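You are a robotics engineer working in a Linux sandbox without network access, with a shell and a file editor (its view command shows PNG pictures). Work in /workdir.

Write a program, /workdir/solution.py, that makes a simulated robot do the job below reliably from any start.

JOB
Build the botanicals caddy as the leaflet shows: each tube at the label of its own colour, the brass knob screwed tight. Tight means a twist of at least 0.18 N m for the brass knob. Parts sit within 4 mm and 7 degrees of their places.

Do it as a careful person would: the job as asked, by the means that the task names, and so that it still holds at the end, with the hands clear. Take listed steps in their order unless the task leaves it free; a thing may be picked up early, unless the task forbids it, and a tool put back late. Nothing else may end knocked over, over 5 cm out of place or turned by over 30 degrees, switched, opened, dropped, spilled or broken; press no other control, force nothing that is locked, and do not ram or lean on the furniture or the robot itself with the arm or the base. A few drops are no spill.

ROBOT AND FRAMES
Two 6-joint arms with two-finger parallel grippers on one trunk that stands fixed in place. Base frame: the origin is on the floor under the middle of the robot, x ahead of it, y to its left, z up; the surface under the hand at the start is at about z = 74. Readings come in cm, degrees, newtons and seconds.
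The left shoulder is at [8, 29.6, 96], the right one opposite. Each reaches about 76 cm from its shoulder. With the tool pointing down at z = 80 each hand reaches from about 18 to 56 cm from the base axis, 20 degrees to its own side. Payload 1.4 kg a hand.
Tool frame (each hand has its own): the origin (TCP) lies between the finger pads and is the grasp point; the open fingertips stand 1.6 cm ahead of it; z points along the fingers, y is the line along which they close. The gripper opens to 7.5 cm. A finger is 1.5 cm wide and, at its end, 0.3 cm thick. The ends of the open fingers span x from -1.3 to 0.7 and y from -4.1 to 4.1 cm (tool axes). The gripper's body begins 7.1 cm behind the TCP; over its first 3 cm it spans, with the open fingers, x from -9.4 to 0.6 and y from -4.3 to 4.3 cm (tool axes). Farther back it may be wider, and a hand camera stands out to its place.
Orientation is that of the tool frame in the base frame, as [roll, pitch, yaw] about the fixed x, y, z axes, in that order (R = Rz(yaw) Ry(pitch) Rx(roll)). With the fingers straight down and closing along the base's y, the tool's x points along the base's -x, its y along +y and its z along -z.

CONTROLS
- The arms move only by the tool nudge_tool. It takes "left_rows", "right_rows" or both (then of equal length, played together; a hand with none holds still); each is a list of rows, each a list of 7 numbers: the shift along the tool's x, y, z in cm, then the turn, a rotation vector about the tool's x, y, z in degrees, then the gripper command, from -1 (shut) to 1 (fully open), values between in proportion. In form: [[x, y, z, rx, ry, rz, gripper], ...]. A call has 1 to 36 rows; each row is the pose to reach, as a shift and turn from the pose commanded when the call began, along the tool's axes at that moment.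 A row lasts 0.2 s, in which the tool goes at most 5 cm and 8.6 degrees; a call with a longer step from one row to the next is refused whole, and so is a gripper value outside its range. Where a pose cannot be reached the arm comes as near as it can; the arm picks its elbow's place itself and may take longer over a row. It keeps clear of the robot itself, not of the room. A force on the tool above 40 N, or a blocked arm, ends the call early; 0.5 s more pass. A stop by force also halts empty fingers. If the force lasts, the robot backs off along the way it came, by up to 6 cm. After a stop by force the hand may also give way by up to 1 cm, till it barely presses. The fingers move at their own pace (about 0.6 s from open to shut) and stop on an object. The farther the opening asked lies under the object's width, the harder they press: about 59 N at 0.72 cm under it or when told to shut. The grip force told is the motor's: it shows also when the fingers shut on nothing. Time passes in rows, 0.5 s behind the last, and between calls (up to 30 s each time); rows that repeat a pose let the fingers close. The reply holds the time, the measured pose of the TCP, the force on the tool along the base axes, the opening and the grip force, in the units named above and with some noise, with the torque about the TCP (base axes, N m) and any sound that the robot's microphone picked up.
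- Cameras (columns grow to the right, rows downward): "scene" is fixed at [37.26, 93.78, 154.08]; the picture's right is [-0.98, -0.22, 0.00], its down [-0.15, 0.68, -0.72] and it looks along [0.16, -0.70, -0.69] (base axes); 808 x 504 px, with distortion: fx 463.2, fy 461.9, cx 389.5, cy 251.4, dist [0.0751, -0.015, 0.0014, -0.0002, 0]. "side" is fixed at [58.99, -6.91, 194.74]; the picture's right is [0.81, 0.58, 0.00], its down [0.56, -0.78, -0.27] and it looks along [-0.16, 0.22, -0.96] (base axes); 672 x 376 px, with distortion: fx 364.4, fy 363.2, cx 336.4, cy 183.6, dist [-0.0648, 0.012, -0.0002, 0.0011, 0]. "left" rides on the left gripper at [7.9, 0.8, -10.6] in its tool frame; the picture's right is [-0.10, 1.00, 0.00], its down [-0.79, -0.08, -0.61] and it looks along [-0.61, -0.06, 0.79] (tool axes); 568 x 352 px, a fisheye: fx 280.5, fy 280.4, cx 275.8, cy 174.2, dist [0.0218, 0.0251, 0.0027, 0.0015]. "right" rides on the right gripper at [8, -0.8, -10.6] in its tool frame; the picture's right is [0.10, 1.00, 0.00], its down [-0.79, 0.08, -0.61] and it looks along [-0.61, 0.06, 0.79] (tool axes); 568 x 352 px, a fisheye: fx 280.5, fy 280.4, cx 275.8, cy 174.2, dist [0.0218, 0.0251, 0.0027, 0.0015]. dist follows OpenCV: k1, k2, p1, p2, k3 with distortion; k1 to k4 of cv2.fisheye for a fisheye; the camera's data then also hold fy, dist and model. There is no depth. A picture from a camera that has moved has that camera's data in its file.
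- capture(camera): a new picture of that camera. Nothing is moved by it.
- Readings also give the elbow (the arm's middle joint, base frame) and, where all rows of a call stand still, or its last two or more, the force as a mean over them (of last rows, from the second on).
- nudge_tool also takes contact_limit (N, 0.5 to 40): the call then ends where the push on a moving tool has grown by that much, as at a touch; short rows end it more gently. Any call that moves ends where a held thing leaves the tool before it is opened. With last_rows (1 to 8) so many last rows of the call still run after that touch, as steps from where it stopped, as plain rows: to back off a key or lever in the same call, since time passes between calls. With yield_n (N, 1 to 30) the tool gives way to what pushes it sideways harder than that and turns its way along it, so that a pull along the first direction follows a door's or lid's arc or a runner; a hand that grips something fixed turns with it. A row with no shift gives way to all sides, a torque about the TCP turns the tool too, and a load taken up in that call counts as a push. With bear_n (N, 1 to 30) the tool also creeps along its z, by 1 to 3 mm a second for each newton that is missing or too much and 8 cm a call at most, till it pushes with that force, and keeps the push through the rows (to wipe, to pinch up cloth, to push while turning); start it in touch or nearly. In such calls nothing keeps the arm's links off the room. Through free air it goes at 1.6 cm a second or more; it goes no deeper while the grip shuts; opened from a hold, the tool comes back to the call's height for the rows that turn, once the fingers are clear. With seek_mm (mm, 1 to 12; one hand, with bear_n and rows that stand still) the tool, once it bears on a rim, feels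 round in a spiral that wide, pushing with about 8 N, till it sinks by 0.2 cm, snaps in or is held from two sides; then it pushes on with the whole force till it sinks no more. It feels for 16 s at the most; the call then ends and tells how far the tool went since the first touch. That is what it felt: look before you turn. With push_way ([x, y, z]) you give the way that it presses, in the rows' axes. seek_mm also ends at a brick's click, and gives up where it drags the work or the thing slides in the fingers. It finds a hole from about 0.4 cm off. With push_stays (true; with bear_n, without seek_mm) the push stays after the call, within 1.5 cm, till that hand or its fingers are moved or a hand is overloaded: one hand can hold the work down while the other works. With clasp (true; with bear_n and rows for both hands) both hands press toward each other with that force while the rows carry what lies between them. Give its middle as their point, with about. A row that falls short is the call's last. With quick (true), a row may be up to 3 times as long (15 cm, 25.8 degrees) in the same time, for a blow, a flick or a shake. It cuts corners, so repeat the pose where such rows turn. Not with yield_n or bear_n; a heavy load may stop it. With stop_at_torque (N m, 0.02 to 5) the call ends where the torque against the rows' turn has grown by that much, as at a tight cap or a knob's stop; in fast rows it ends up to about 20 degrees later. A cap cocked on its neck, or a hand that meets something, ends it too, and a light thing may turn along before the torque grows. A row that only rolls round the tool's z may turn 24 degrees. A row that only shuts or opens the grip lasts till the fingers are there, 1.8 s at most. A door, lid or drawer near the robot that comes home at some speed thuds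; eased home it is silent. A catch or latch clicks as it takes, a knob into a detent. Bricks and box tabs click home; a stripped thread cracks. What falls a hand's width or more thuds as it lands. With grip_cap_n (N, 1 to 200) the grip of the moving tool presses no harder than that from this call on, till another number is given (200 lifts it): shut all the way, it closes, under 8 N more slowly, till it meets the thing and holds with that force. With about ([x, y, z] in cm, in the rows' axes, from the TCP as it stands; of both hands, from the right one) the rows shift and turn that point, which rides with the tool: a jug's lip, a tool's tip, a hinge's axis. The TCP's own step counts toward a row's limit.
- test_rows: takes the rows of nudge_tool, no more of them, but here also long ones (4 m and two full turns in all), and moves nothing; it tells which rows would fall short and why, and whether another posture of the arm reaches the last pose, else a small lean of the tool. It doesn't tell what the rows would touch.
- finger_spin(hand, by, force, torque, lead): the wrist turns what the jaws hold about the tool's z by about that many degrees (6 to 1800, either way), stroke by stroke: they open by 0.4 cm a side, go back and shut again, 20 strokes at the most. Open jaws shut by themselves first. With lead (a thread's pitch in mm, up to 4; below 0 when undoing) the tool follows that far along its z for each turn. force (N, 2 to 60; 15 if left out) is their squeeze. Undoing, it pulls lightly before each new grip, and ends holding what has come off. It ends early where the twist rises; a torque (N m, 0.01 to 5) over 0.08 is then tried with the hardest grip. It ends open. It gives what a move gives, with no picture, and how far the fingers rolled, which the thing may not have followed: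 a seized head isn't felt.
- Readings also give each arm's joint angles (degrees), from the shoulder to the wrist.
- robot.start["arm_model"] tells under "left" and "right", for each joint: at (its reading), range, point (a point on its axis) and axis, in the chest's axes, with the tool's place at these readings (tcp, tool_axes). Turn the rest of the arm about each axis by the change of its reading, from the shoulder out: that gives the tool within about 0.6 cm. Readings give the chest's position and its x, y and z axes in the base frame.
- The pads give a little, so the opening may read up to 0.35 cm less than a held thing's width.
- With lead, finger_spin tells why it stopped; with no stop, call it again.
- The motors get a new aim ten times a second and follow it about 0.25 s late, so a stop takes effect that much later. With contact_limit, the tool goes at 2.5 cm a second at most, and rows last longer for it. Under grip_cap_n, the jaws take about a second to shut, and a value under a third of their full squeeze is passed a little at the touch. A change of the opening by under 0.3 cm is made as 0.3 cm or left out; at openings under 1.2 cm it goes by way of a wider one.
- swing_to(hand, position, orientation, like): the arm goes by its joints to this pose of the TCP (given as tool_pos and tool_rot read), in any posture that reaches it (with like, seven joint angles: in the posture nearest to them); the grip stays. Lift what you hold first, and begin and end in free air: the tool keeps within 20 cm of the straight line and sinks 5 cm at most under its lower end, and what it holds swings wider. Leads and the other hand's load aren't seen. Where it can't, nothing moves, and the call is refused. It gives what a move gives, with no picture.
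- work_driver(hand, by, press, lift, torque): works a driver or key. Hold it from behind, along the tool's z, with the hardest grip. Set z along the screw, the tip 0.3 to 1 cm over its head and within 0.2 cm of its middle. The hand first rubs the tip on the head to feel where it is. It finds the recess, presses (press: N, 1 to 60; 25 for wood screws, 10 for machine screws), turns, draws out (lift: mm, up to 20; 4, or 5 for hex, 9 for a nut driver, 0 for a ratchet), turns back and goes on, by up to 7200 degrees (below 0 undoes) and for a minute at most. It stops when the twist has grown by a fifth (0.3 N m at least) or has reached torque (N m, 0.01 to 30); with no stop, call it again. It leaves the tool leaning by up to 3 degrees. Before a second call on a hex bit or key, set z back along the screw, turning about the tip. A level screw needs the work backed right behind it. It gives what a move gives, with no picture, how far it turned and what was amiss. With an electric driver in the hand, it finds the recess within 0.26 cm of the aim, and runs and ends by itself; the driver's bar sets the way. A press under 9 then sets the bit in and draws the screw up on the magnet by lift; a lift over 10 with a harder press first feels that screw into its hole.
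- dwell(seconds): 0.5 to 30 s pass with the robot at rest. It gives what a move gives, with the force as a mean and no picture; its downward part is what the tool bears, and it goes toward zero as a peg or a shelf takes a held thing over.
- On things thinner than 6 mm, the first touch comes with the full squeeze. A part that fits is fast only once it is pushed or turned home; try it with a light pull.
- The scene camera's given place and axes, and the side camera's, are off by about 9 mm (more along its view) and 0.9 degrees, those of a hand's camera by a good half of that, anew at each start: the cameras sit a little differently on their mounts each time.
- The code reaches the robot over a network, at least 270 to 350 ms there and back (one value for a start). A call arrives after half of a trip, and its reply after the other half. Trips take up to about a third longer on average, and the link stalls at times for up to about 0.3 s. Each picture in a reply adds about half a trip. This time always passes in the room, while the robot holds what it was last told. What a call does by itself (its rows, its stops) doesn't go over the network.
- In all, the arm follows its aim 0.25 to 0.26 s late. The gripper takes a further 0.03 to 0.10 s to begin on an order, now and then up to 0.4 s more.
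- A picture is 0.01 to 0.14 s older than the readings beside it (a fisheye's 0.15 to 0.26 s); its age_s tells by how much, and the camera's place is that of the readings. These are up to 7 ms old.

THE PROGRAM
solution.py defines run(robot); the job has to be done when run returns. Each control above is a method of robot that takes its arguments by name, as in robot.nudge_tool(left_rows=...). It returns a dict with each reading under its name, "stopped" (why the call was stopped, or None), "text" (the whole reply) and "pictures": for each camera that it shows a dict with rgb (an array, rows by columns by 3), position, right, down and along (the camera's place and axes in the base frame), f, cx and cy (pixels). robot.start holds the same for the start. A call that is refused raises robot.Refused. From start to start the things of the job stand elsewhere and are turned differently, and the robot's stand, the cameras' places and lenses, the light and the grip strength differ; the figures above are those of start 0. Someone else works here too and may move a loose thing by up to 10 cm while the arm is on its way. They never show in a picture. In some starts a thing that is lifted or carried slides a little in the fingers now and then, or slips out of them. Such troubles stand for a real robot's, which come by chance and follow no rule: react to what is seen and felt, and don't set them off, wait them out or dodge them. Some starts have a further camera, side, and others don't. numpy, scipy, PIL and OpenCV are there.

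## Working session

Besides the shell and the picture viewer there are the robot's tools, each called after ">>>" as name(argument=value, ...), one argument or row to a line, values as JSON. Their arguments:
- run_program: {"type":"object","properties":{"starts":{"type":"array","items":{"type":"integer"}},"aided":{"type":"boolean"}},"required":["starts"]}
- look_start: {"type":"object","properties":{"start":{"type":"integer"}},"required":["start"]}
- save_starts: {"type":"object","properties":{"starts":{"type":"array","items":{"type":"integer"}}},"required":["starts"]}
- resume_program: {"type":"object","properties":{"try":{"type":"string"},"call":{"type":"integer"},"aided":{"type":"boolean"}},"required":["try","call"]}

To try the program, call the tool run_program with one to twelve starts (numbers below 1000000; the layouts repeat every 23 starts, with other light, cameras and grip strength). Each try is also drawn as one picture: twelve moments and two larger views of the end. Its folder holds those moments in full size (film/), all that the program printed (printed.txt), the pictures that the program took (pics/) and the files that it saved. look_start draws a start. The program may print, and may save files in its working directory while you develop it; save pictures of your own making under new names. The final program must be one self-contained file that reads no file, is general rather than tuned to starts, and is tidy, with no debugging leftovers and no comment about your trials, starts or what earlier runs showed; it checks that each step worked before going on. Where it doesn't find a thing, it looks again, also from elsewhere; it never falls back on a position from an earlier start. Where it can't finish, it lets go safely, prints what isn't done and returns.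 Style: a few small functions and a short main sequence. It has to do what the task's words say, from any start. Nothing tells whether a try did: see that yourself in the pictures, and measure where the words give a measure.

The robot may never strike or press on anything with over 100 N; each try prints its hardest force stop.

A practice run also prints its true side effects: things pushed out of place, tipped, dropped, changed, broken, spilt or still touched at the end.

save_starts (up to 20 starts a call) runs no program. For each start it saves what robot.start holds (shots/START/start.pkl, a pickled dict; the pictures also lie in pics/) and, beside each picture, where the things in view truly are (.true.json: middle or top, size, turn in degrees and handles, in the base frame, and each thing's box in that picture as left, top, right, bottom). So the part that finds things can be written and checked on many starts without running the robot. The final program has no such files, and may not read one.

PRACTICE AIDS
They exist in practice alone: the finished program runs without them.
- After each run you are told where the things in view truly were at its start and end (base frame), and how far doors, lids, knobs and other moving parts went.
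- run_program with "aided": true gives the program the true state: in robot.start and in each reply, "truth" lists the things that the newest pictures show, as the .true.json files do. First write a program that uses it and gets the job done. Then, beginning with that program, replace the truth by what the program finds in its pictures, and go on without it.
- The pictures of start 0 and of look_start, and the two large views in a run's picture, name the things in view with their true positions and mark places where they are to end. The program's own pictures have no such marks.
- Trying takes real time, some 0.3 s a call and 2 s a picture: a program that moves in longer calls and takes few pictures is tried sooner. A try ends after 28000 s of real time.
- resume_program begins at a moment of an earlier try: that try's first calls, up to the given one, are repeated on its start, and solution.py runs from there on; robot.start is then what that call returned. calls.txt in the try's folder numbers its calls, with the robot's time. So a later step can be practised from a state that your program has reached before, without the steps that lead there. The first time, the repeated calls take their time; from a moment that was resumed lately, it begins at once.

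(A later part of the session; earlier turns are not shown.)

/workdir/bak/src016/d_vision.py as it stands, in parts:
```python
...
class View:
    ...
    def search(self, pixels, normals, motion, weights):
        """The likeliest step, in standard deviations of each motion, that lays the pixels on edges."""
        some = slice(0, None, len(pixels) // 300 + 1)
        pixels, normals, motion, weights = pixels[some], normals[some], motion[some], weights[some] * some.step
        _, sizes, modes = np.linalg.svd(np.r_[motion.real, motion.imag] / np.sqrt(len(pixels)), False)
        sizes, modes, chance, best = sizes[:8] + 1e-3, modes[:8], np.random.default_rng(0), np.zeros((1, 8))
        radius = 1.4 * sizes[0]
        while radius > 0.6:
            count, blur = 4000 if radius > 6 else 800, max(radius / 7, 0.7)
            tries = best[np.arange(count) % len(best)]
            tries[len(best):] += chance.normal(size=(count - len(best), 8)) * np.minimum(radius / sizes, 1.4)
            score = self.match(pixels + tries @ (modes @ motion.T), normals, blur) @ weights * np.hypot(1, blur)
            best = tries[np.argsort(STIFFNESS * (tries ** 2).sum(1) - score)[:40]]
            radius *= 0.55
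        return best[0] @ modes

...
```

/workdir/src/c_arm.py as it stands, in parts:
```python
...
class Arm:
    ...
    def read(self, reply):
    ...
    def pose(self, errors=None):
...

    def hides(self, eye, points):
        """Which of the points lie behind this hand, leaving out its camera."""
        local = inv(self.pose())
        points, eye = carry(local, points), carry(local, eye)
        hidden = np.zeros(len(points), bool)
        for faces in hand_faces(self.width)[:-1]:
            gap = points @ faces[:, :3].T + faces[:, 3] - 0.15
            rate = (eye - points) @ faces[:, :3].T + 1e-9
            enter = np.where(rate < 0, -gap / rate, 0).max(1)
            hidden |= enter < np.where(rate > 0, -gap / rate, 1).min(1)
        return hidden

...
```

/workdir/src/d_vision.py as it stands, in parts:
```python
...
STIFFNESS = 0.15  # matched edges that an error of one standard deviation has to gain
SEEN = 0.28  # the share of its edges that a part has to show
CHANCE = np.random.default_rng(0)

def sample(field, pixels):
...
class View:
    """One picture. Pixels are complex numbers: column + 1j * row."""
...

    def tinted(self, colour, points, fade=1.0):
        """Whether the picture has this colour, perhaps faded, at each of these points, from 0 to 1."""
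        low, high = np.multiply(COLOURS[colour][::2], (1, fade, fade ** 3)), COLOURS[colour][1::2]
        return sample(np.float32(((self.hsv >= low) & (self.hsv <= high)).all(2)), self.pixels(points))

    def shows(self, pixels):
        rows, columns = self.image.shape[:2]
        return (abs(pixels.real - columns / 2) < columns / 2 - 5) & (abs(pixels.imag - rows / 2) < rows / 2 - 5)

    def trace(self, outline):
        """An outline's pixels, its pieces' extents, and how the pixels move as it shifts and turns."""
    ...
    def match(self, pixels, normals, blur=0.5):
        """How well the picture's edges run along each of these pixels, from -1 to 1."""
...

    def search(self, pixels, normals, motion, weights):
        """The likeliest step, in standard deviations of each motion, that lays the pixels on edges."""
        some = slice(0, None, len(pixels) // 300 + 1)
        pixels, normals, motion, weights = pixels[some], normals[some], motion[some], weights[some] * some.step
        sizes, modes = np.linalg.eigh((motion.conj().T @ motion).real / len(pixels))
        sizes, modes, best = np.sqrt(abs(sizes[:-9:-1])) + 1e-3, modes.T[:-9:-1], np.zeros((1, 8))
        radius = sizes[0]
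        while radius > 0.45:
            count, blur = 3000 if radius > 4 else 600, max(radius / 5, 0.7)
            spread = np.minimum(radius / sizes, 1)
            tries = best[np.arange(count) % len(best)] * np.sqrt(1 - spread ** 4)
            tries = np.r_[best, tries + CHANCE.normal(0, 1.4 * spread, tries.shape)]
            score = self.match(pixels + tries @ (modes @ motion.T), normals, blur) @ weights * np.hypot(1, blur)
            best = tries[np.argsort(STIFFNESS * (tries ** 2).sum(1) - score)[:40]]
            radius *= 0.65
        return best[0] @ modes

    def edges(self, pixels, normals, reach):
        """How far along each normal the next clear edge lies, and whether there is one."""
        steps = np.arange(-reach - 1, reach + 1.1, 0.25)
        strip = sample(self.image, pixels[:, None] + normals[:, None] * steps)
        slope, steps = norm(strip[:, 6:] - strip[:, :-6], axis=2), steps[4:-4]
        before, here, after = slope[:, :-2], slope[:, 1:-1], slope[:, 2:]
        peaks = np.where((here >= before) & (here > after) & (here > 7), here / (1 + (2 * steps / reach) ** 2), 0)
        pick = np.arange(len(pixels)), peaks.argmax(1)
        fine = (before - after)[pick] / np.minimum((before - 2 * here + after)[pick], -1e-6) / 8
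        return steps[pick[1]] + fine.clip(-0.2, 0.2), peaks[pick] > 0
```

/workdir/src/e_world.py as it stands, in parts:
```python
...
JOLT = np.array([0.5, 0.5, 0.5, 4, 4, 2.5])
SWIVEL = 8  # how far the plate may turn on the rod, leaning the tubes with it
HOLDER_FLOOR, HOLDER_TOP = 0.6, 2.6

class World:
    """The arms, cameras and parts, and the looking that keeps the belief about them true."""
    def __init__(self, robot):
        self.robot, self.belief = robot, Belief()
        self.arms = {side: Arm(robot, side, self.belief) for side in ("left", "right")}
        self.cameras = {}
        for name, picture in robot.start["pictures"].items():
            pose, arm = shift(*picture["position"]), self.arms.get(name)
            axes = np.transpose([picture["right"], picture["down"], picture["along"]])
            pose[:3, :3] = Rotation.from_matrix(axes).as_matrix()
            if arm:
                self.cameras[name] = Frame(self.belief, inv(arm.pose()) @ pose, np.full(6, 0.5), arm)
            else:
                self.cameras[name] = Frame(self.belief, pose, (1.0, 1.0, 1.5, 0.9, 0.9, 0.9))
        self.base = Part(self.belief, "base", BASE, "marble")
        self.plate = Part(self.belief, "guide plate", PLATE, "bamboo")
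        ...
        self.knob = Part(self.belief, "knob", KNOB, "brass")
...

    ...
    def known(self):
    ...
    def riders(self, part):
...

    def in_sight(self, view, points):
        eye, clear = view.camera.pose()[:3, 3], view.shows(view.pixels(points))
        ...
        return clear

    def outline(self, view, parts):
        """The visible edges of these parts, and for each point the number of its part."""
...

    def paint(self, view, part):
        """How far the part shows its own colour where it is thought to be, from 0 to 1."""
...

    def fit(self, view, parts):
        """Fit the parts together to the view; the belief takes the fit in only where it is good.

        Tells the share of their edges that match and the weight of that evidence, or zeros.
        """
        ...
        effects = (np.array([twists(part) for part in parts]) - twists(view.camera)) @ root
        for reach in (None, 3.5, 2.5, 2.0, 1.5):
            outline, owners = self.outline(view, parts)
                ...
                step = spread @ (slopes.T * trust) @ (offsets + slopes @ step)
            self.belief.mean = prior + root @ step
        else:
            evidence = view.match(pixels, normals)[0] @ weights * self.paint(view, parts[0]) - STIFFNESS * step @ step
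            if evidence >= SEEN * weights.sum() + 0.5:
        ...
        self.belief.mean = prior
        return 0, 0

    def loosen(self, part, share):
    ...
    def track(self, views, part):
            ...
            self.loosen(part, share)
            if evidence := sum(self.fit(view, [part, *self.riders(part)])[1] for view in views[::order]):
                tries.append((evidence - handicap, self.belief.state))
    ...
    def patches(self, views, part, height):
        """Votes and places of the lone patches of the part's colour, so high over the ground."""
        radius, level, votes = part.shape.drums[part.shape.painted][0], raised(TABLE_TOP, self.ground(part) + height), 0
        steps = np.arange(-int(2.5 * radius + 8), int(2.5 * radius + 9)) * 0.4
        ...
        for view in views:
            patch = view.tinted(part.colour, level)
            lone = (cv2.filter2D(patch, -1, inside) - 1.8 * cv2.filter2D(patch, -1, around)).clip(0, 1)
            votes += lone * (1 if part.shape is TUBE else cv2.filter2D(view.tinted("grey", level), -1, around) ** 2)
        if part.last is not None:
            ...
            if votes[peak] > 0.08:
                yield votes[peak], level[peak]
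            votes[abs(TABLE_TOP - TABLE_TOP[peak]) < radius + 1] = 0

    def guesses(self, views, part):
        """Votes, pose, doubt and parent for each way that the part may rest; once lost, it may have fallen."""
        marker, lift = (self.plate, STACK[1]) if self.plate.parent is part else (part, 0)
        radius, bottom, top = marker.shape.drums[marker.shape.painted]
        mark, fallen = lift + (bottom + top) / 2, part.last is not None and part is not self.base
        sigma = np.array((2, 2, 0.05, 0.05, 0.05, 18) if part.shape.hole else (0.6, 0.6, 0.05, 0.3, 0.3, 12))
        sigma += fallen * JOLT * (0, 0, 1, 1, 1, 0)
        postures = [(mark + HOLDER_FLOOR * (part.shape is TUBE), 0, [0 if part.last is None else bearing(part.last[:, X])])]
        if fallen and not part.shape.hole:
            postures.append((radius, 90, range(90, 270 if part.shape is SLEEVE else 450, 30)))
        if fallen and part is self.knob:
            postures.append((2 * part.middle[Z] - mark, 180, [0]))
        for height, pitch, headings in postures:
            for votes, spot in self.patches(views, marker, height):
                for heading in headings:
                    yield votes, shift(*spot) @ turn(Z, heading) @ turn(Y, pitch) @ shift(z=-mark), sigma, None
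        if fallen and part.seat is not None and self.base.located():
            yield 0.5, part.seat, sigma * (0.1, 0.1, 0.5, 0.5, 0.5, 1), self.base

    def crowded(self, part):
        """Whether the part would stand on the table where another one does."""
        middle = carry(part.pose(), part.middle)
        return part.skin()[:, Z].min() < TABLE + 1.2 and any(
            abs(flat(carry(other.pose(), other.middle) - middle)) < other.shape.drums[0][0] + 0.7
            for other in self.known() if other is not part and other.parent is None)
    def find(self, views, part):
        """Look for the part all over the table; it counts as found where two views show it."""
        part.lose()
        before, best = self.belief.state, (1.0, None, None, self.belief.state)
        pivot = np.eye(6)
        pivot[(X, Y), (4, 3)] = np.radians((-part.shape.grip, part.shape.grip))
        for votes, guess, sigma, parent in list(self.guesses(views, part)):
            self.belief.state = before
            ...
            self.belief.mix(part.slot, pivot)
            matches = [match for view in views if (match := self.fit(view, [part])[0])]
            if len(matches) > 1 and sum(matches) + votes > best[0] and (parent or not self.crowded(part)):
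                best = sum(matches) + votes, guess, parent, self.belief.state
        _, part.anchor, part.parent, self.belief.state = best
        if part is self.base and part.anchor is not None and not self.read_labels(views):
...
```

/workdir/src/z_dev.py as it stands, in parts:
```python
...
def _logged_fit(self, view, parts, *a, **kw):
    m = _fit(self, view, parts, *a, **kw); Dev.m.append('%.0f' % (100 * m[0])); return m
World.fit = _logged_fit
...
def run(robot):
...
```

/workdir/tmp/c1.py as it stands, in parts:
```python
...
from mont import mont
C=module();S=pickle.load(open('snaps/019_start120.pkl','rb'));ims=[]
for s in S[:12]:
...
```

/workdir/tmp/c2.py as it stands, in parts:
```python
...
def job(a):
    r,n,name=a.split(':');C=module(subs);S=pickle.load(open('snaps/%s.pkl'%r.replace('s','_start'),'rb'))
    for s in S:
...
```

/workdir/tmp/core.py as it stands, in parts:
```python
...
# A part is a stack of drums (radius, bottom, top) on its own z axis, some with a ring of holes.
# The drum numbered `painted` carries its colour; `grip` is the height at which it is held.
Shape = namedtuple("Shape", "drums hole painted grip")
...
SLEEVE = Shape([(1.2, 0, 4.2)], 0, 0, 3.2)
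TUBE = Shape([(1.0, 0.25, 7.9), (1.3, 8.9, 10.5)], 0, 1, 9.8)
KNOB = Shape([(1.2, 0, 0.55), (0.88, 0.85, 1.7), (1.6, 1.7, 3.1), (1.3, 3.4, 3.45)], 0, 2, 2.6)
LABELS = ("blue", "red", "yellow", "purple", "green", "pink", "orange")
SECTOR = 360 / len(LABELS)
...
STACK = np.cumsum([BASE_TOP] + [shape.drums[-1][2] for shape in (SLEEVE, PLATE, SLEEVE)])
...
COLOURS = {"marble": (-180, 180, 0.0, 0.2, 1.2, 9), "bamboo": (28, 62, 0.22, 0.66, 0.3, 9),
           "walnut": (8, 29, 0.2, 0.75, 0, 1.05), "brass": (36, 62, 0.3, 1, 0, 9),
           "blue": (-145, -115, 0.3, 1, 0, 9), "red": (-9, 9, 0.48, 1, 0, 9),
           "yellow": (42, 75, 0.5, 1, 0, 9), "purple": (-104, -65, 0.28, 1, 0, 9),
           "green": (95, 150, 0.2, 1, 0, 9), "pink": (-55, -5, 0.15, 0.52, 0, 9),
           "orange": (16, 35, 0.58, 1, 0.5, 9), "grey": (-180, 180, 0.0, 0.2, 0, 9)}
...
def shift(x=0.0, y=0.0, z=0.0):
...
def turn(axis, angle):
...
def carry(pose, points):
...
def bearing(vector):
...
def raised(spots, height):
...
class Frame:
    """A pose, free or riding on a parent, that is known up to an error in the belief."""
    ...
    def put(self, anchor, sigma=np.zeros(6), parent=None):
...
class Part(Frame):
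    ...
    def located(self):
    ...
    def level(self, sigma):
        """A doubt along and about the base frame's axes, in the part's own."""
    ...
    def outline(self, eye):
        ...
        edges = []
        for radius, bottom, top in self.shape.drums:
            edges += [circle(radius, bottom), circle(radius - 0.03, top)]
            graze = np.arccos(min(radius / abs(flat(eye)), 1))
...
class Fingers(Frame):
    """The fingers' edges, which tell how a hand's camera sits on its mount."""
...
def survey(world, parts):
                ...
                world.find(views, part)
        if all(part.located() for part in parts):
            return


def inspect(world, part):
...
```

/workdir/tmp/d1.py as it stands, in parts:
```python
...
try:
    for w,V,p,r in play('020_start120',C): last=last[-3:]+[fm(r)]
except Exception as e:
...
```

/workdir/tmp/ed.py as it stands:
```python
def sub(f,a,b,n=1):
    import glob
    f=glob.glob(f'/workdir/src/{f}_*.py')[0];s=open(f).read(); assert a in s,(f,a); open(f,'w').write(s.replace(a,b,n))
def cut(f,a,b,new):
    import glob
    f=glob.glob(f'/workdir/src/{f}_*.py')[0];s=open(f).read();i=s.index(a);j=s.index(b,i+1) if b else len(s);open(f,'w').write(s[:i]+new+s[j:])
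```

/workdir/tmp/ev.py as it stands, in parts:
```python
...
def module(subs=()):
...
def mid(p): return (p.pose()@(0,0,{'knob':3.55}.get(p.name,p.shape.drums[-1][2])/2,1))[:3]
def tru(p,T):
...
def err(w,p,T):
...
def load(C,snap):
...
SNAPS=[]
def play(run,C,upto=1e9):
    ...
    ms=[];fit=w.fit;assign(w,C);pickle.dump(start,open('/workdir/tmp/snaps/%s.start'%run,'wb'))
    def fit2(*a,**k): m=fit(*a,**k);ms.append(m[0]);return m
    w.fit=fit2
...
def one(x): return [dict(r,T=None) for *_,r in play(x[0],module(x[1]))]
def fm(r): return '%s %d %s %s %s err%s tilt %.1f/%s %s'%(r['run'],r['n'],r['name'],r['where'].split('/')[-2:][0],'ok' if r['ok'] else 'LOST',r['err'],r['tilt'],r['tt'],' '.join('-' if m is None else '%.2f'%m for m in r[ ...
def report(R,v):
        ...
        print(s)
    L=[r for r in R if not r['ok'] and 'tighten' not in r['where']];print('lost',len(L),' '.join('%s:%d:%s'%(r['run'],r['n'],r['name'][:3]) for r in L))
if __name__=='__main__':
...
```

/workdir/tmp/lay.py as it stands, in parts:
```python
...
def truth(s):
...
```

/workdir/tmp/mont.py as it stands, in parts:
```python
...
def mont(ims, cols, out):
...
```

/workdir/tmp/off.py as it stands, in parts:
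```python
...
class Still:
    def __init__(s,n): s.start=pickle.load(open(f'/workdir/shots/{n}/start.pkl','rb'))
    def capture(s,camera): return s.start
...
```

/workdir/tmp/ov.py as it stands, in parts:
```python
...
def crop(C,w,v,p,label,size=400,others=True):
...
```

```bash
cd /workdir/tmp; python3 - <<'E'
from ed import *
s=open('/workdir/src/d_vision.py').read()
if 'np.linalg.svd' in s:
    cut('d','        _, sizes, modes = np.linalg.svd','        radius = sizes[0]','''        sizes, modes = np.linalg.eigh((motion.conj().T @ motion).real / len(pixels))
        sizes, modes, best = np.sqrt(abs(sizes[:-9:-1])) + 1e-3, modes.T[:-9:-1], np.zeros((1, 8))
''')
E
OMP_NUM_THREADS=1 python3 c2.py 019s118:501:knob 019s118:507:knob 019s118:612:knob 019s118:625:knob 019s120:448:orange 019s120:492:orange 019s137:233:pink 020s120:279:orange
```

```text
(no output)
```

View /workdir/tmp/a.png

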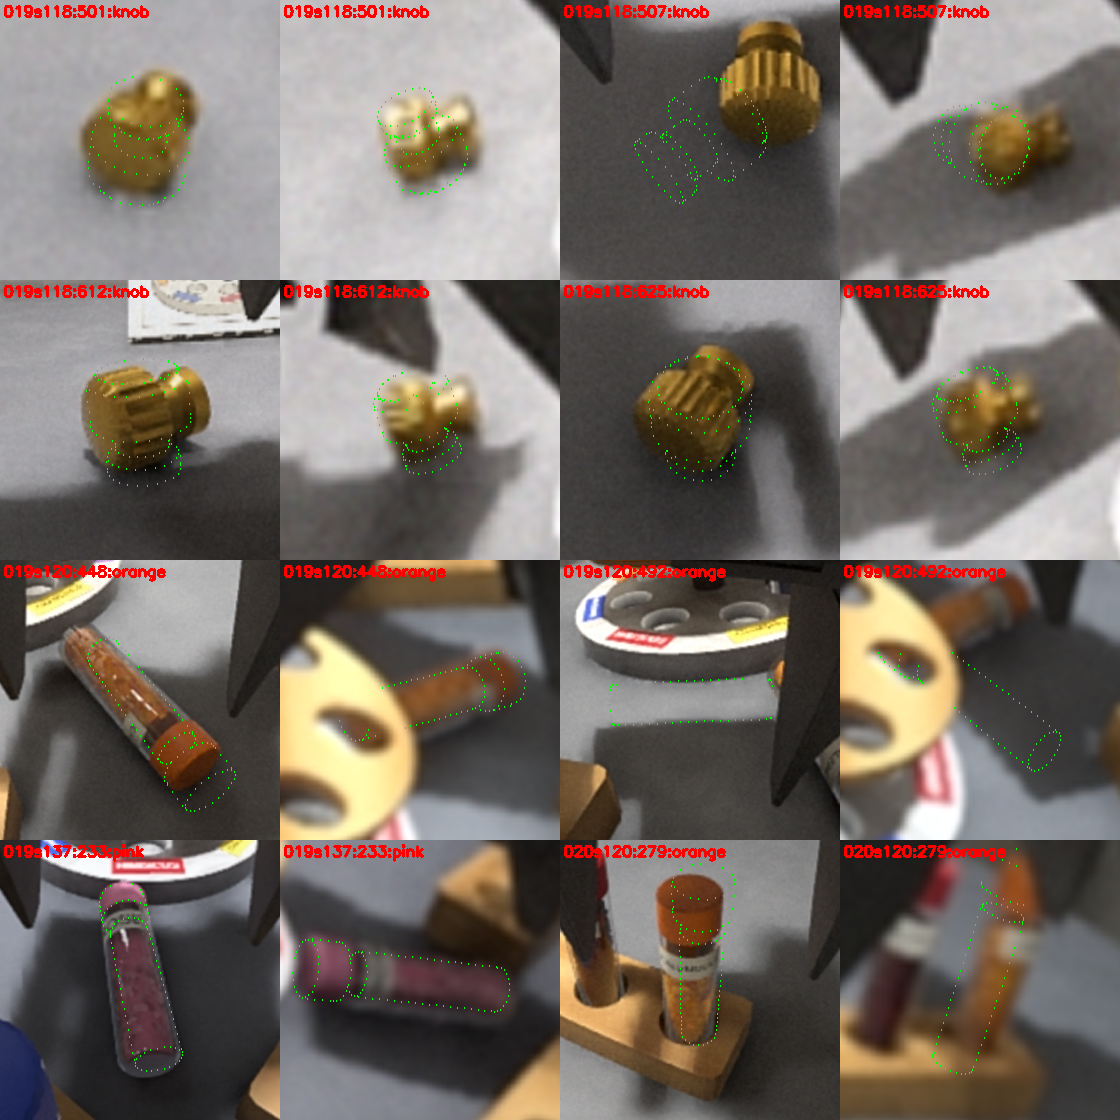

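```bash
cd /workdir; [ -d bak/src020 ] || cp -r src bak/src020; cd tmp; cat > e1.py <<'E'
from ed import *
sub('a','''# The drum numbered `painted` carries its colour; `grip` is the height at which it is held.''','''# The drums from number `painted` on carry its colour; `grip` is the height at which it is held.''')
sub('a','(1.3, 3.4, 3.45)], 0, 2, 2.6)','(1.3, 3.4, 3.45)], 0, 0, 2.6)')
sub('b','''    def hides(self, eye, points):
        """Which of the points lie behind this part."""''','''    def hides(self, eye, points, first=0):
        """Which of the points lie behind this part's drums, from the first on."""''')
sub('b','''        for radius, bottom, top in self.shape.drums:
            span =''','''        for radius, bottom, top in self.shape.drums[first:]:
            span =''')
cut('d','    def tinted(','    def shows(','''    def tint(self, colour, fade=1.0):
        """Where the picture has this colour, perhaps faded."""
        low, high = np.multiply(COLOURS[colour][::2], (1, fade, fade ** 3)), COLOURS[colour][1::2]
        return np.float32(cv2.inRange(self.hsv, tuple(low), high) > 0)

''')
cut('d','    def search(','    def edges(','''    def search(self, pixels, normals, motion, weights, stain):
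        """The likeliest step, in standard deviations of each motion, that lays the pixels on edges
        and the stain on its colour."""
        some = slice(0, None, len(pixels) // 300 + 1)
        pixels, normals, motion, weights = pixels[some], normals[some], motion[some], weights[some] * some.step
        sizes, modes = np.linalg.eigh((motion.conj().T @ motion).real / len(pixels))
        sizes, modes, best = np.sqrt(abs(sizes[:-9:-1])) + 1e-3, modes.T[:-9:-1], np.zeros((1, 8))
        radius = sizes[0]
        while radius > 0.45:
            count, blur = 3000 if radius > 4 else 600, max(radius / 5, 0.7)
            spread = np.minimum(radius / sizes, 1)
            tries = best[np.arange(count) % len(best)] * np.sqrt(1 - spread ** 4)
            tries = np.r_[best, tries + CHANCE.normal(0, 1.4 * spread, tries.shape)]
            score = self.match(pixels + tries @ (modes @ motion.T), normals, blur) @ weights * np.hypot(1, blur)
            score += weights.sum() * stain.contrast(tries @ modes)
            best = tries[np.argsort(STIFFNESS * (tries ** 2).sum(1) - score)[:40]]
            radius *= 0.65
        return best[0] @ modes

''')
s=open('/workdir/src/d_vision.py').read().rstrip('\n')+'''


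class Stain:
    """Spots in a view that lie on a part's coloured drums or round about them."""
    SPOTS = np.sqrt(np.linspace(0, 1, 200)) * np.exp(2.4j * np.arange(200))

    def __init__(self, world, view, part, effect):
        camera, painted = view.camera.pose(), part.shape.drums[part.shape.painted:]
        eye, bottom, top = camera[:3, 3], painted[0][1], painted[-1][2]
        spots = raised(self.SPOTS * (np.hypot(max(painted)[0], (top - bottom) / 2) * 1.2 + 0.4), 0)
        spots = carry(part.pose(), (0, 0, (bottom + top) / 2)) + spots @ camera[:3, :3].T
        clear, on = world.in_sight(view, spots, part), part.hides(eye, 2 * spots - eye, part.shape.painted)
        self.on, self.around = (zone / max(zone.sum(), 20) for zone in (clear & on, clear & ~on))
        self.pixels, _, motion = view.trace(np.c_[spots, spots])
        self.motion, self.tint = motion @ effect, view.tint(part.colour, 0.7)

    def contrast(self, steps):
        """By how much more the colour shows on the part than around it, after each of these steps."""
        return sample(self.tint, self.pixels + steps @ self.motion.T) @ (self.on - self.around)

    def bare(self, step):
        """The share of the part that is seen to lack its colour."""
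        return (1 - sample(self.tint, self.pixels + self.motion @ step)[0]) @ self.on


'''
open('/workdir/src/d_vision.py','w').write(s)
cut('e','    def in_sight(','    def outline(','''    def in_sight(self, view, points, but=None):
        eye, clear = view.camera.pose()[:3, 3], view.shows(view.pixels(points))
        for thing in [*self.arms.values(), *self.known()]:
            if thing is not but:
                clear[clear] = ~thing.hides(eye, points[clear])
        return clear

''')
cut('e','    def paint(','    def fit(','')
sub('e','''        for reach in (None, 3.5''','''        stain = Stain(self, view, parts[0], effects[0])
        for reach in (None, 3.5''')
sub('e','motion, weights)\n','motion, weights, stain)\n')
cut('e','            evidence = view.match','        self.belief.mean = prior\n','''            paint = min(3 - 3 * stain.bare(step), 1) if parts[0] in self.parts[1:] and parts[0].parent in (None, self.base) else 1
            evidence = view.match(pixels, normals)[0] @ weights * paint - STIFFNESS * step @ step
            if evidence >= SEEN * weights.sum() + 0.5:
                self.belief.cov = root @ spread @ root.T
                return evidence / weights.sum(), evidence + weights.sum() * max(stain.contrast(step)[0], 0)
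''')
sub('e','part.shape.drums[part.shape.painted][0], raised','max(part.shape.drums)[0], raised')
sub('e','patch = view.tinted(part.colour, level)','patch, grey = (sample(view.tint(colour), view.pixels(level)) for colour in (part.colour, "grey"))')
sub('e','view.tinted("grey", level)','grey')
sub('e','marker.shape.drums[marker.shape.painted]','max(marker.shape.drums)')
cut('e','            matches = [match for','        _, part.anchor','''            near = sorted(views, key=lambda view: norm((view.camera.pose() - part.pose())[:, 3]))
            matches = [match for view in near if (match := self.fit(view, [part])[1])]
            if len(matches) > 1 and sum(matches) > best[0] and (parent or not self.crowded(part)):
                best = sum(matches), guess, parent, self.belief.state
''')
E
grep -q 'class Stain' ../src/d_vision.py || python3 e1.py
grep -n "Fingers" ../src/*.py
```

```text
../src/b_model.py:138:class Fingers(Frame):
../src/e_world.py:65:        clear = self.in_sight(view, edges[:, :3]) | isinstance(parts[0], Fingers)
../src/f_job.py:85:        world.fit(view, [Fingers(world.belief, np.eye(4), parent=arm)])
```

```bash
cd /workdir/tmp; cat > e2.py <<'E'
from ed import *
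sub('e','stain = Stain(self, view, parts[0], effects[0])','''resting = parts[0] in self.parts[1:] and parts[0].parent in (None, self.base)
        stain = resting and Stain(self, view, parts[0], effects[0])''')
cut('e','            paint = min(','        self.belief.mean = prior\n','''            paint, contrast = (min(3 - 3 * stain.bare(step), 1), stain.contrast(step)[0]) if stain else (1, 0)
            evidence = view.match(pixels, normals)[0] @ weights * paint - STIFFNESS * step @ step
            if evidence >= SEEN * weights.sum() + 0.5:
                self.belief.cov = root @ spread @ root.T
                return evidence / weights.sum(), evidence + weights.sum() * max(contrast, 0)
''')
sub('d','            score += weights.sum() * stain.contrast(tries @ modes)\n','            if stain:\n                score += weights.sum() * stain.contrast(tries @ modes)\n')
E
grep -q 'resting =' ../src/e_world.py || python3 e2.py
cat > c3.py <<'E'
"""benchmark of find on snapshots"""
from ev import *
subs=[a for a in sys.argv[1:] if '=>' in a]
SEL={'019_start118':(65,116,305,311,326,501,507,524,606,612,619,625,638),'019_start120':(145,242,248,442,448,486,492,531,537,565,594),'019_start137':(227,233,262,302,308,1050,1056),'020_start120':(273,279,286,292)}
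def job(s):
    C=module(subs);w,V,p=load(C,s);t0=time.time();w.find(V,p);out='%s:%d:%s '%(s['run'][1:3]+s['run'][-3:],s['n'],p.name[:3])
    if not p.located(): return out+'NO'
    t=tru(p,s['T']);e=norm(err(w,p,s['T']));d=np.degrees(np.arccos(min(p.pose()[2,2],1)))-t['tilt']
    return out+'%.1f %.0f%s %.0fs'%(e,d,' BAD' if e>.6 or abs(d)>12 else '',time.time()-t0)
S=[s for r in SEL for s in pickle.load(open('snaps/%s.pkl'%r,'rb')) if s['n'] in SEL[r] and (r,s['n'],s['p'])!=('019_start120',145,11)]
with Pool(2) as P: print(' | '.join(P.map(job,S,1)))
E
OMP_NUM_THREADS=1 timeout 575 python3 c3.py
```

```text
19118:65:sle 0.3 0 10s | 19118:116:gui 0.3 0 4s | 19118:305:ora 0.1 1 25s | 19118:311:ora 0.1 3 28s | 19118:326:ora 0.1 2 22s | 19118:501:kno 0.3 -87 BAD 20s | 19118:507:kno NO | 19118:524:kno 0.4 2 21s | 19118:606:kno 0.4 -86 BAD 19s | 19118:612:kno NO | 19118:619:kno 0.3 -86 BAD 19s | 19118:625:kno NO | 19118:638:kno 0.5 90 BAD 23s | 19120:145:gui NO | 19120:242:sle 0.4 1 9s | 19120:248:sle 0.5 -0 8s | 19120:442:ora 0.4 2 26s | 19120:448:ora 0.3 -0 31s | 19120:486:ora 0.4 1 26s | 19120:492:ora 0.3 -2 25s | 19120:531:ora 0.5 1 24s | 19120:537:ora 0.2 -2 24s | 19120:565:ora 0.5 3 23s | 19120:594:ora 0.4 -0 25s | 19137:227:pin 0.5 3 21s | 19137:233:pin 0.6 3 24s | 19137:262:pin 0.6 -2 26s | 19137:302:pin 0.3 -1 24s | 19137:308:pin 0.2 -0 25s | 19137:1050:ora 0.4 0 21s | 19137:1056:ora 0.5 1 23s | 20120:273:ora 0.5 3 22s | 20120:279:ora NO | 20120:286:ora 0.2 0 25s | 20120:292:ora 0.2 2 25s
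```

```bash
cd /workdir/tmp; cat > c4.py <<'E'
"""top guesses of a find, with overlays: c4.py 019s118:507:knob"""
from ev import *
from ov import crop
from mont import mont
subs=[a for a in sys.argv[1:] if '=>' in a]
def job(a):
    r,n,name=a.split(':');C=module(subs+['            if len(matches) > 1 and=>            LOG.append((sum(matches),list(MS),guess,parent,self.belief.state,votes));MS.clear()\n            if len(matches) > 1 and','            if evidence >= SEEN=>            MS.append("%.0f/%.0f/%.0f/%.0f"%(100*evidence/weights.sum(),100*contrast,weights.sum(),step@step))\n            if evidence >= SEEN']);C.LOG=[];C.MS=[]
    for s in pickle.load(open('snaps/%s.pkl'%r.replace('s','_start'),'rb')):
        if s['n']!=int(n): continue
        w,V,p=load(C,s)
        if name not in p.name: continue
        w.find(V,p);ims=[]
        for sc,ms,p.anchor,p.parent,w.belief.state,votes in sorted(C.LOG,key=lambda x:-x[0])[:4]:
            print(a,'%.1f'%sc,*ms,'v%.2f'%votes,err(w,p,s['T']),p.pose()[:3,2])
            v=min(V,key=lambda v:norm(v.camera.pose()[:3,3]-mid(p)));ims.append(crop(C,w,v,p,a,240,False))
        v.lens['rgb']=np.uint8(np.dstack([v.tint(p.colour,.7)]*3)*200);ims.append(crop(C,w,v,p,a,240,False))
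        return ims
with Pool(2) as P: mont(sum(P.map(job,[a for a in sys.argv[1:] if '=>' not in a],1),[]),5,'a.png')
E
OMP_NUM_THREADS=1 python3 c4.py 019s118:501:knob 019s118:507:knob 019s118:612:knob 020s120:279:orange
```

```text
019s118:507:knob 30.7 51/92/22/2 8/76/10/1 15/59/10/1 -26/34/4/0 v2.34 [0.12 0.12 0.11] [-0.67  0.74 -0.  ]
019s118:507:knob 29.6 50/88/21/3 8/76/10/1 15/60/10/2 -27/35/4/0 v2.34 [0.12 0.11 0.11] [-0.68  0.74 -0.  ]
019s118:507:knob 28.5 42/91/22/15 8/76/10/1 15/60/10/2 -29/28/4/0 v0.52 [0.12 0.16 0.14] [-0.67  0.74 -0.  ]
019s118:507:knob 27.5 42/86/22/14 8/75/10/1 15/60/10/2 -29/28/4/0 v0.52 [0.12 0.16 0.14] [-0.67  0.74 -0.  ]
020s120:279:orange 29.4 58/88/20/2 29/42/9/1 -29/-2/5/0 17/0/4/1 v1.47 [-0.02 -0.1   0.12] [ 0.03 -0.01  1.  ]
020s120:279:orange 27.1 55/83/20/13 21/40/9/0 -12/-6/5/0 35/0/3/0 v0.59 [0.57 0.07 0.01] [-0.06 -0.03  1.  ]
020s120:279:orange 13.5 32/50/17/2 2/14/7/0 19/62/14/3 0/-27/7/1 v0.64 [ 3.26  1.79 -4.33] [-0.31 -0.95 -0.01]
020s120:279:orange 13.0 19/59/16/4 10/31/9/12 35/70/12/1 -1/17/7/0 v0.64 [ 2.01  1.97 -4.79] [-0.11 -0.99  0.03]
019s118:501:knob 38.6 38/81/13/2 20/60/11/0 46/70/11/0 43/69/9/0 v2.30 [-0.31  0.14 -0.08] [-0.05 -0.02  1.  ]
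019s118:501:knob 36.9 36/70/12/1 34/69/11/0 47/71/11/1 32/64/9/0 v2.66 [-0.04  0.4  -0.4 ] [-0.48 -0.88 -0.02]
019s118:501:knob 34.4 42/84/13/0 28/64/10/0 33/74/10/1 34/68/8/0 v2.57 [-0.04  0.33  0.06] [-0.01  0.05 -1.  ]
019s118:501:knob 19.6 22/69/13/1 27/72/11/1 38/63/11/3 34/62/9/0 v2.66 [ 0.18  0.37 -0.28] [-0.64 -0.76  0.05]
019s118:612:knob 29.6 43/89/22/3 11/75/10/0 2/38/4/0 v0.98 [0.12 0.09 0.08] [-0.67  0.74  0.  ]
019s118:612:knob 29.1 41/89/22/5 11/75/10/0 4/38/4/1 v0.98 [0.16 0.1  0.08] [-0.67  0.74  0.  ]
019s118:612:knob 27.4 33/82/24/2 6/64/11/5 -6/-4/3/0 v0.98 [-0.16  0.48  0.18] [-0.9  -0.44 -0.02]
019s118:612:knob 26.4 31/89/22/9 9/72/10/3 12/58/5/1 v0.39 [ 0.69  0.16 -0.13] [-0.65  0.76 -0.03]
```

View /workdir/tmp/a.png

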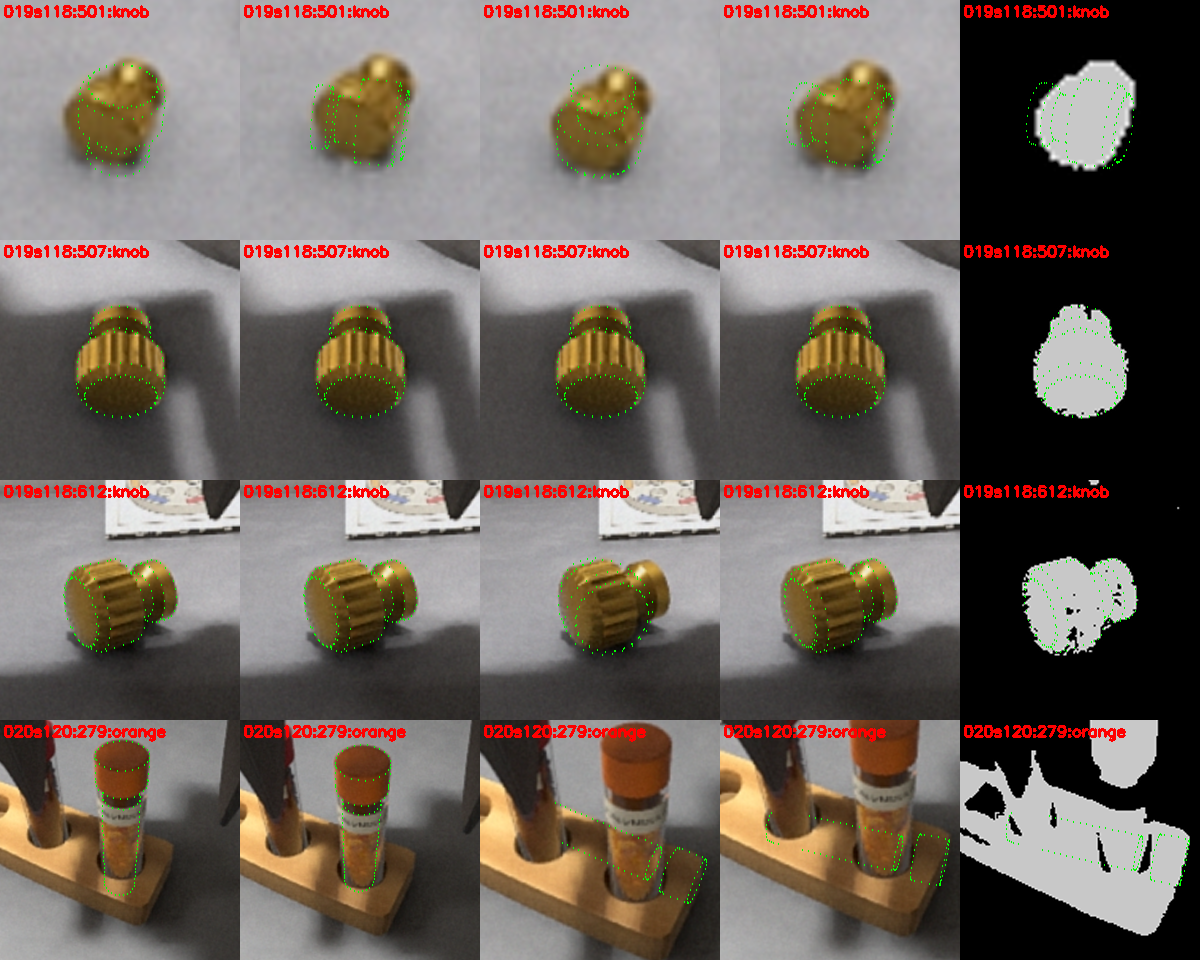

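```bash
cd /workdir/tmp; cat > e3.py <<'E'
from ed import *
sub('e','''        Tells the share of their edges that match and the weight of that evidence, or zeros.''','''        Tells the weight of the evidence from matching edges and colour, or zero.''')
sub('e','return evidence / weights.sum(), evidence + weights','return evidence + weights')
sub('e','        return 0, 0\n','        return 0\n')
sub('e','self.riders(part)])[1] for view','self.riders(part)]) for view')
sub('e','"""Votes and places of the lone patches','"""Places of the lone patches')
sub('e','yield votes[peak], level[peak]','yield level[peak]')
cut('e','    def guesses(','    def crowded(','''    def guesses(self, views, part):
        """Pose, doubt and parent for each way that the part may rest; once lost, it may have fallen."""
        marker, lift = (self.plate, STACK[1]) if self.plate.parent is part else (part, 0)
        radius, bottom, top = max(marker.shape.drums)
        mark, fallen = lift + (bottom + top) / 2, part.last is not None and part is not self.base
        sigma = np.array((2, 2, 0.05, 0.05, 0.05, 12) if part.shape.hole else (0.6, 0.6, 0.05, 0.3, 0.3, 12))
        sigma += fallen * JOLT * (0, 0, 1, 1, 1, 0)
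        ahead = 0 if part.last is None else bearing(part.last[:, X])
        postures = [(mark + HOLDER_FLOOR * (part.shape is TUBE), 0,
                     (ahead, ahead - SECTOR / 3, ahead + SECTOR / 3) if part.shape.hole else [0])]
        if fallen and part is self.plate:
            postures.append((3, 18, range(0, 360, 45)))
        elif fallen:
            postures.append((radius, 90, range(90, 270 if part.shape is SLEEVE else 450, 30)))
        if fallen and part is self.knob:
            postures.append((2 * part.middle[Z] - mark, 180, [0]))
        for height, pitch, headings in postures:
            for spot in self.patches(views, marker, height):
                for heading in headings:
                    yield shift(*spot) @ turn(Z, heading) @ turn(Y, pitch) @ shift(z=-mark), sigma, None
        if fallen and part.seat is not None and self.base.located():
            yield part.seat, sigma * (0.1, 0.1, 0.5, 0.5, 0.5, 1), self.base

''')
sub('e','it counts as found where two views show it.','it is found where two views or a close one show it.')
sub('e','for votes, guess, sigma, parent in','for guess, sigma, parent in')
sub('e','(1.0, None, None, self.belief.state)','(0, None, None, self.belief.state)')
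cut('e','            matches = [match for','        _, part.anchor','''            matches = [match for view in near if (match := self.fit(view, [part]))]
            seen = len(matches) > 1 or sum(matches) > PLAIN
            if seen and sum(matches) > best[0] and (parent or not self.crowded(part)):
                best = sum(matches), guess, parent, self.belief.state
''')
sub('d','CHANCE =','PLAIN = 22  # the evidence with which one view is enough\nCHANCE =')
sub('e','Frame(self.belief, pose, (1.0, 1.0, 1.5, 0.9, 0.9, 0.9))','Frame(self.belief, pose, CAMERA_DOUBT)')
sub('e','HOLDER_FLOOR, HOLDER_TOP =','CAMERA_DOUBT = (1.0, 1.0, 1.5, 0.9, 0.9, 0.9)\nHOLDER_FLOOR, HOLDER_TOP =')
sub('e','''    def in_sight(''','''    def forget_fixed_cameras(self):
        for camera in self.cameras.values():
            if not camera.parent:
                camera.put(camera.anchor, CAMERA_DOUBT)

    def in_sight(''')
sub('f','''        if all(part.located() for part in parts):
            return
''','''        if all(part.located() for part in parts):
            return
        world.forget_fixed_cameras()
''')
sub('z',"Dev.m.append('%.0f' % (100 * m[0]))","Dev.m.append('%.0f' % m)")
s=open('ev.py').read().replace('ms.append(m[0])','ms.append(m)').replace("'%.2f'%m for m","'%.0f'%m for m");open('ev.py','w').write(s)
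s=open('c4.py').read().replace('if len(matches) > 1 and','if seen and').replace('self.belief.state,votes','self.belief.state,0');open('c4.py','w').write(s)
E
grep -q 'PLAIN' ../src/e_world.py || python3 e3.py
cat off.py | head -40; cat > t12.py <<'E'
"""find all parts on the saved starts; reports misses and fixed cameras' fitted errors (in sigmas)"""
from ev import *
from lay import truth
subs=[a for a in sys.argv[1:] if '=>' in a]
def one(n):
    C=module(subs);start=pickle.load(open(f'/workdir/shots/{n}/start.pkl','rb'));w=C.World(types.SimpleNamespace(start=start));T=truth(n);s=''
    V=[C.View(w.cameras[k],start['pictures'][k]) for k in ('scene','left','right')]
    for v in V[-2:]: w.fit(v,[C.Fingers(w.belief,np.eye(4),parent=v.camera.parent)])
    for p in w.parts:
        w.find(V,p)
        if p.anchor is None: s+=' NO:'+p.name[:3];continue
        if tru(p,T) is None: continue
        e=norm(err(w,p,T))
        if p is w.base:
            if abs((C.bearing(p.pose()[:,0])-tru(p,T)['yaw']+90+180)%360-180)>5: s+=' YAW'
            z=abs(w.belief.mean[w.cameras['scene'].slot]/C.CAMERA_DOUBT).max()
            if z>2.2: s+=' cam%.1f'%z
        if e>2.5: s+=' BAD:%s %.1f'%(p.name,e)
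    return '%d%s; '%(n,s) if s else ''
with Pool(2) as P:
    for s in P.imap(one,range(40)): print(s,end='',flush=True)
E
OMP_NUM_THREADS=1 timeout 575 python3 t12.py
```

```text
"""offline helpers"""
import glob,sys,pickle,json,time,types
sys.path.insert(0,'/workdir/tmp')
import numpy as np,cv2
cv2.setNumThreads(1)
from lay import truth
from mont import mont
np.set_printoptions(suppress=True,precision=2,linewidth=190)
src=''.join(open(f).read() for f in sorted(glob.glob('/workdir/src/[a-y]_*.py')))
open('/workdir/tmp/core.py','w').write(src)
import core
from core import *
class Still:
    def __init__(s,n): s.start=pickle.load(open(f'/workdir/shots/{n}/start.pkl','rb'))
    def capture(s,camera): return s.start
def true_pose(part,T,near=None):
    key={'base':'caddy base','guide plate':'guide plate','knob':'brass knob'}.get(part.name) or ('walnut sleeve' if 'sleeve' in part.name else part.colour+'-capped')
    c=sorted([t for t in T if key in t['name']],key=lambda t:t['centre'][0])
    if not c: return None
    t=c[-1] if 'upper' in part.name else c[0]
    if near is not None: t=min(c,key=lambda t:norm(np.subtract(t['centre'],near)))
    return shift(*t['centre'][:2],t['foot_top_z'][0])@turn(Z,t['yaw']-90)
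def overlay(w,v,parts,s=2,crop=None):
    im=cv2.resize(v.lens['rgb'][...,::-1],None,fx=s,fy=s,interpolation=cv2.INTER_CUBIC);A=[]
    for p in parts:
        if p.anchor is None: continue
        o=w.outline(v,p);px=v.project(carry(inv(v.camera.pose())@p.pose(),o[:,:3]));A+=list(px)
        for u in px: cv2.circle(im,(int((u.real+.5)*s),int((u.imag+.5)*s)),1 if s>=2 else 0,(0,255,0),-1)
    if crop:
        c=np.mean(A) if A else 100+100j
        im=cv2.getRectSubPix(im,(crop,crop),(float(c.real*s),float(c.imag*s)))
    return im
0 NO:pur NO:pin; 4 NO:red NO:pin NO:ora; 6 NO:pur; 9 NO:red NO:yel NO:ora; multiprocessing.pool.RemoteTraceback: 
"""
Traceback (most recent call last):
  File "/workdir/tmp/t12.py", line 13, in one
    e=norm(err(w,p,T))
           ~~~^^^^^^^
  File "/workdir/tmp/ev.py", line 17, in err
    t,b=tru(p,T),tru(w.base,T)
                 ~~~^^^^^^^^^^
  File "/workdir/tmp/ev.py", line 15, in tru
    L=[t for t in T if KEY(p) in t['name']];return min(L,key=lambda t:norm(mid(p)-t['centre'])) if L else None
                                                   ~~~^^^^^^^^^^^^^^^^^^^^^^^^^^^^^^^^^^^^^^^^^
  File "/workdir/tmp/ev.py", line 15, in <lambda>
    L=[t for t in T if KEY(p) in t['name']];return min(L,key=lambda t:norm(mid(p)-t['centre'])) if L else None
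                                                                           ~~~^^^
  File "/workdir/tmp/ev.py", line 13, in mid
    def mid(p): return (p.pose()@(0,0,{'knob':3.55}.get(p.name,p.shape.drums[-1][2])/2,1))[:3]
                        ~~~~~~^^
  File "core", line 175, in pose
ValueError: matmul: Input operand 0 does not have enough dimensions (has 0, gufunc core with signature (n?,k),(k,m?)->(n?,m?) requires 1)
"""

The above exception was the direct cause of the following exception:

Traceback (most recent call last):
  File "/workdir/tmp/t12.py", line 21, in <module>
    for s in P.imap(one,range(40)): print(s,end='',flush=True)
             ~~~~~~^^^^^^^^^^^^^^^
ValueError: matmul: Input operand 0 does not have enough dimensions (has 0, gufunc core with signature (n?,k),(k,m?)->(n?,m?) requires 1)
```

```bash
cd /workdir/tmp; sed -i "s/        if tru(p,T) is None: continue/        if tru(p,T) is None or not w.base.located(): continue/" t12.py; cat > t13.py <<'E'
"""replays the opening surveys of recorded runs"""
from ev import *
import ev
subs=[a for a in sys.argv[1:] if '=>' in a]
def one(run):
    C=module(subs);out=[];find=C.World.find;ev.SNAPS.clear()
    def f2(w,V,p):
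        t0=time.time();find(w,V,p);s=ev.SNAPS[-1];T=s['T']
        if not p.located(): return out.append('%d NO:%s'%(s['n'],p.name[:3]))
        if tru(p,T) is None or not w.base.located(): return
        e=norm(err(w,p,T))
        if p is w.base:
            if abs((C.bearing(p.pose()[:,0])-tru(p,T)['yaw']+90+180)%360-180)>4: out.append('YAW')
            z=max(abs(w.belief.mean[c.slot]/C.CAMERA_DOUBT).max() for c in w.cameras.values() if not c.parent)
            if z>2: out.append('cam%.1f'%z)
        if e>(2.5 if p is w.base else 1.2): out.append('BAD:%s %.1f'%(p.name,e))
    C.World.find=f2
    for w,V,p,r in play(run,C,52):
        if 'pick_up' in r['where']: break
    return '%s %s; '%(run[1:3]+run[9:],' '.join(out)) if out else '.'
runs={os.path.basename(os.path.dirname(f))[4:]:os.path.basename(os.path.dirname(f)) for f in sorted(glob.glob('/workdir/runs/01[0-69]*/ops.pkl'))}
with Pool(2) as P:
    for s in P.imap(one,runs.values()): print(s,end='',flush=True)
E
OMP_NUM_THREADS=1 timeout 575 python3 t13.py 2>&1 | tail -5
```

```text
....................
```

```bash
cd /workdir/tmp; export OMP_NUM_THREADS=1; python3 c3.py | tr '|' '\n' | grep -E 'NO|BAD|kno|gui' | tr '\n' '|'; echo; python3 t12.py 2>&1 | tail -3; echo; RUNS='016* 020*' python3 ev.py -v 2>&1 | tail -20
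```

```text
 19118:116:gui 0.3 0 29s | 19118:501:kno 0.4 -88 BAD 18s | 19118:507:kno 0.2 0 20s | 19118:524:kno 0.4 2 18s | 19118:606:kno 0.4 -86 BAD 16s | 19118:612:kno 0.2 -0 19s | 19118:619:kno 0.4 -88 BAD 16s | 19118:625:kno 0.3 1 19s | 19118:638:kno 0.3 -1 21s | 19120:145:gui 0.2 -1 33s | 19137:233:pin 0.8 5 BAD 24s | 20120:273:ora 0.7 5 BAD 24s |
Still running in the background as job /tmp/bash_jobs.1000/f67af83cc9e9 (pid 7822).
```

```bash
tail -n +2 /tmp/bash_jobs.1000/f67af83cc9e9/stdout | cut -c1-900
```

```text
0 NO:pur NO:pin; 4 NO:red NO:pin NO:ora; 6 NO:pur; 9 NO:red NO:yel NO:ora; 10 NO:bas NO:sle; 11 NO:blu NO:red NO:pur NO:ora; 14 NO:blu NO:pin; 16 NO:pin NO:sle NO:kno; 23 NO:blu NO:pin NO:sle; 24 NO:red NO:pur; 27 NO:pur; 28 NO:pur NO:ora; 29 NO:blu NO:red NO:pur NO:ora; 32 NO:blu NO:red NO:yel NO:pin NO:ora; 33 NO:pur; 34 NO:red NO:pur NO:ora NO:sle; 35 NO:ora; 36 NO:kno; 37 NO:kno; 38 NO:red NO:ora; 39 NO:red NO:pur NO:ora; 
held | sl xy 0.05/0.08 z +0.05~0.04 t 0.4 | pl xy 0.07/0.12 z +0.08~0.03 t 0.4 | tu xy 0.11/0.21 z -0.01~0.06 t 0.6 | kn xy 0.08/0.14 z +0.06~0.04 t 1.2
    142 394 red tube set_down ok err[-0.25  0.12  0.01] tilt 2.5/0 0 26 9 26 27 0
seated | sl xy 0.09/0.14 z -0.01~0.01 t 0.6 | pl xy 0.07/0.12 z +0.05~0.01 t 0.1 | tu xy 0.11/0.28 z -0.01~0.04 t 0.8 | kn xy 0.06/0.12 z +0.08~0.02 t 0.8
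lost 10 102:44:sle 102:47:sle 102:54:sle 102:58:sle 102:107:sle 102:110:sle 102:117:sle 102:121:sle 102:135:sle 120:445:kno
```

```bash
cd /workdir; cat tmp/tr.py; grep -E 'TROUBLE|INJECT' runs/019_start137/log.txt | cut -c1-90; cd tmp; python3 - <<'E'
import pickle
start,ops=pickle.load(open('/workdir/runs/019_start137/ops.pkl','rb'));last=None
for o in ops:
    if o[0]=='capture':
        T={t['name']:t for t in o[2]};b=T['marble caddy base'];p=T['bamboo guide plate']
        s=round((p['yaw']-b['yaw']+25.7)%51.43-25.7)
        if last is None or abs(s-last)>1: print(o[3],s,end='; ');last=s
E
```

```text
"""tr.py run name from to: true offsets of a part from the base at each capture"""
import pickle,sys,numpy as np,glob
np.set_printoptions(suppress=True,precision=2)
s,ops=pickle.load(open(glob.glob('../runs/%s/ops.pkl'%sys.argv[1])[0],'rb'))
for o in ops:
    if o[0]=='capture' and int(sys.argv[3])<=o[3]<=int(sys.argv[4]):
        T=o[2];b=next(t for t in T if 'caddy base' in t['name'])
        print(o[3],[(str(np.subtract(t['centre'],[*b['centre'][:2],0])),t['tilt']) for t in T if sys.argv[2] in t['name']])
 218  397.8 INJECTED DROP pink tube 12 28
 219  402.6 TROUBLE the pink tube is not in the fingers
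 249  491.3 TROUBLE the pink tube needs another grasp
 270  551.1 TROUBLE the hand doesn't get to the pink tube
 294  617.5 TROUBLE the pink tube is not in the fingers
 434  871.4 TROUBLE the pink tube doesn't go in
 554 1069.4 TROUBLE the pink tube doesn't go in
 563 1096.6 TROUBLE the right arm was stopped on its way
 620 1196.1 TROUBLE the green tube is not where it should be
 631 1236.9 TROUBLE the purple tube is not where it should be
 800 1508.3 TROUBLE the orange tube doesn't go in
 917 1680.8 TROUBLE the orange tube doesn't go in
1033 1851.5 TROUBLE the orange tube doesn't go in
1041 1873.1 INJECTED DROP orange tube 6 24
1042 1876.7 TROUBLE the orange tube is not in the fingers
1182 2072.4 TROUBLE the orange tube doesn't go in
1304 2225.8 TROUBLE the orange tube doesn't go in
1425 2395.2 TROUBLE the orange tube doesn't go in
1548 2542.2 TROUBLE the orange tube doesn't go in
1672 2690.6 TROUBLE the orange tube doesn't go in
1796 2842.3 TROUBLE the orange tube doesn't go in
1796 2842.3 TROUBLE there is no getting on with the orange tube
7 -16; 87 1; 269 -10; 277 -16; 611 1; 666 7; 674 0; 707 -8; 712 -3; 721 -9; 733 -12; 747 -14; 758 -17; 791 -14; 799 -16; 
```

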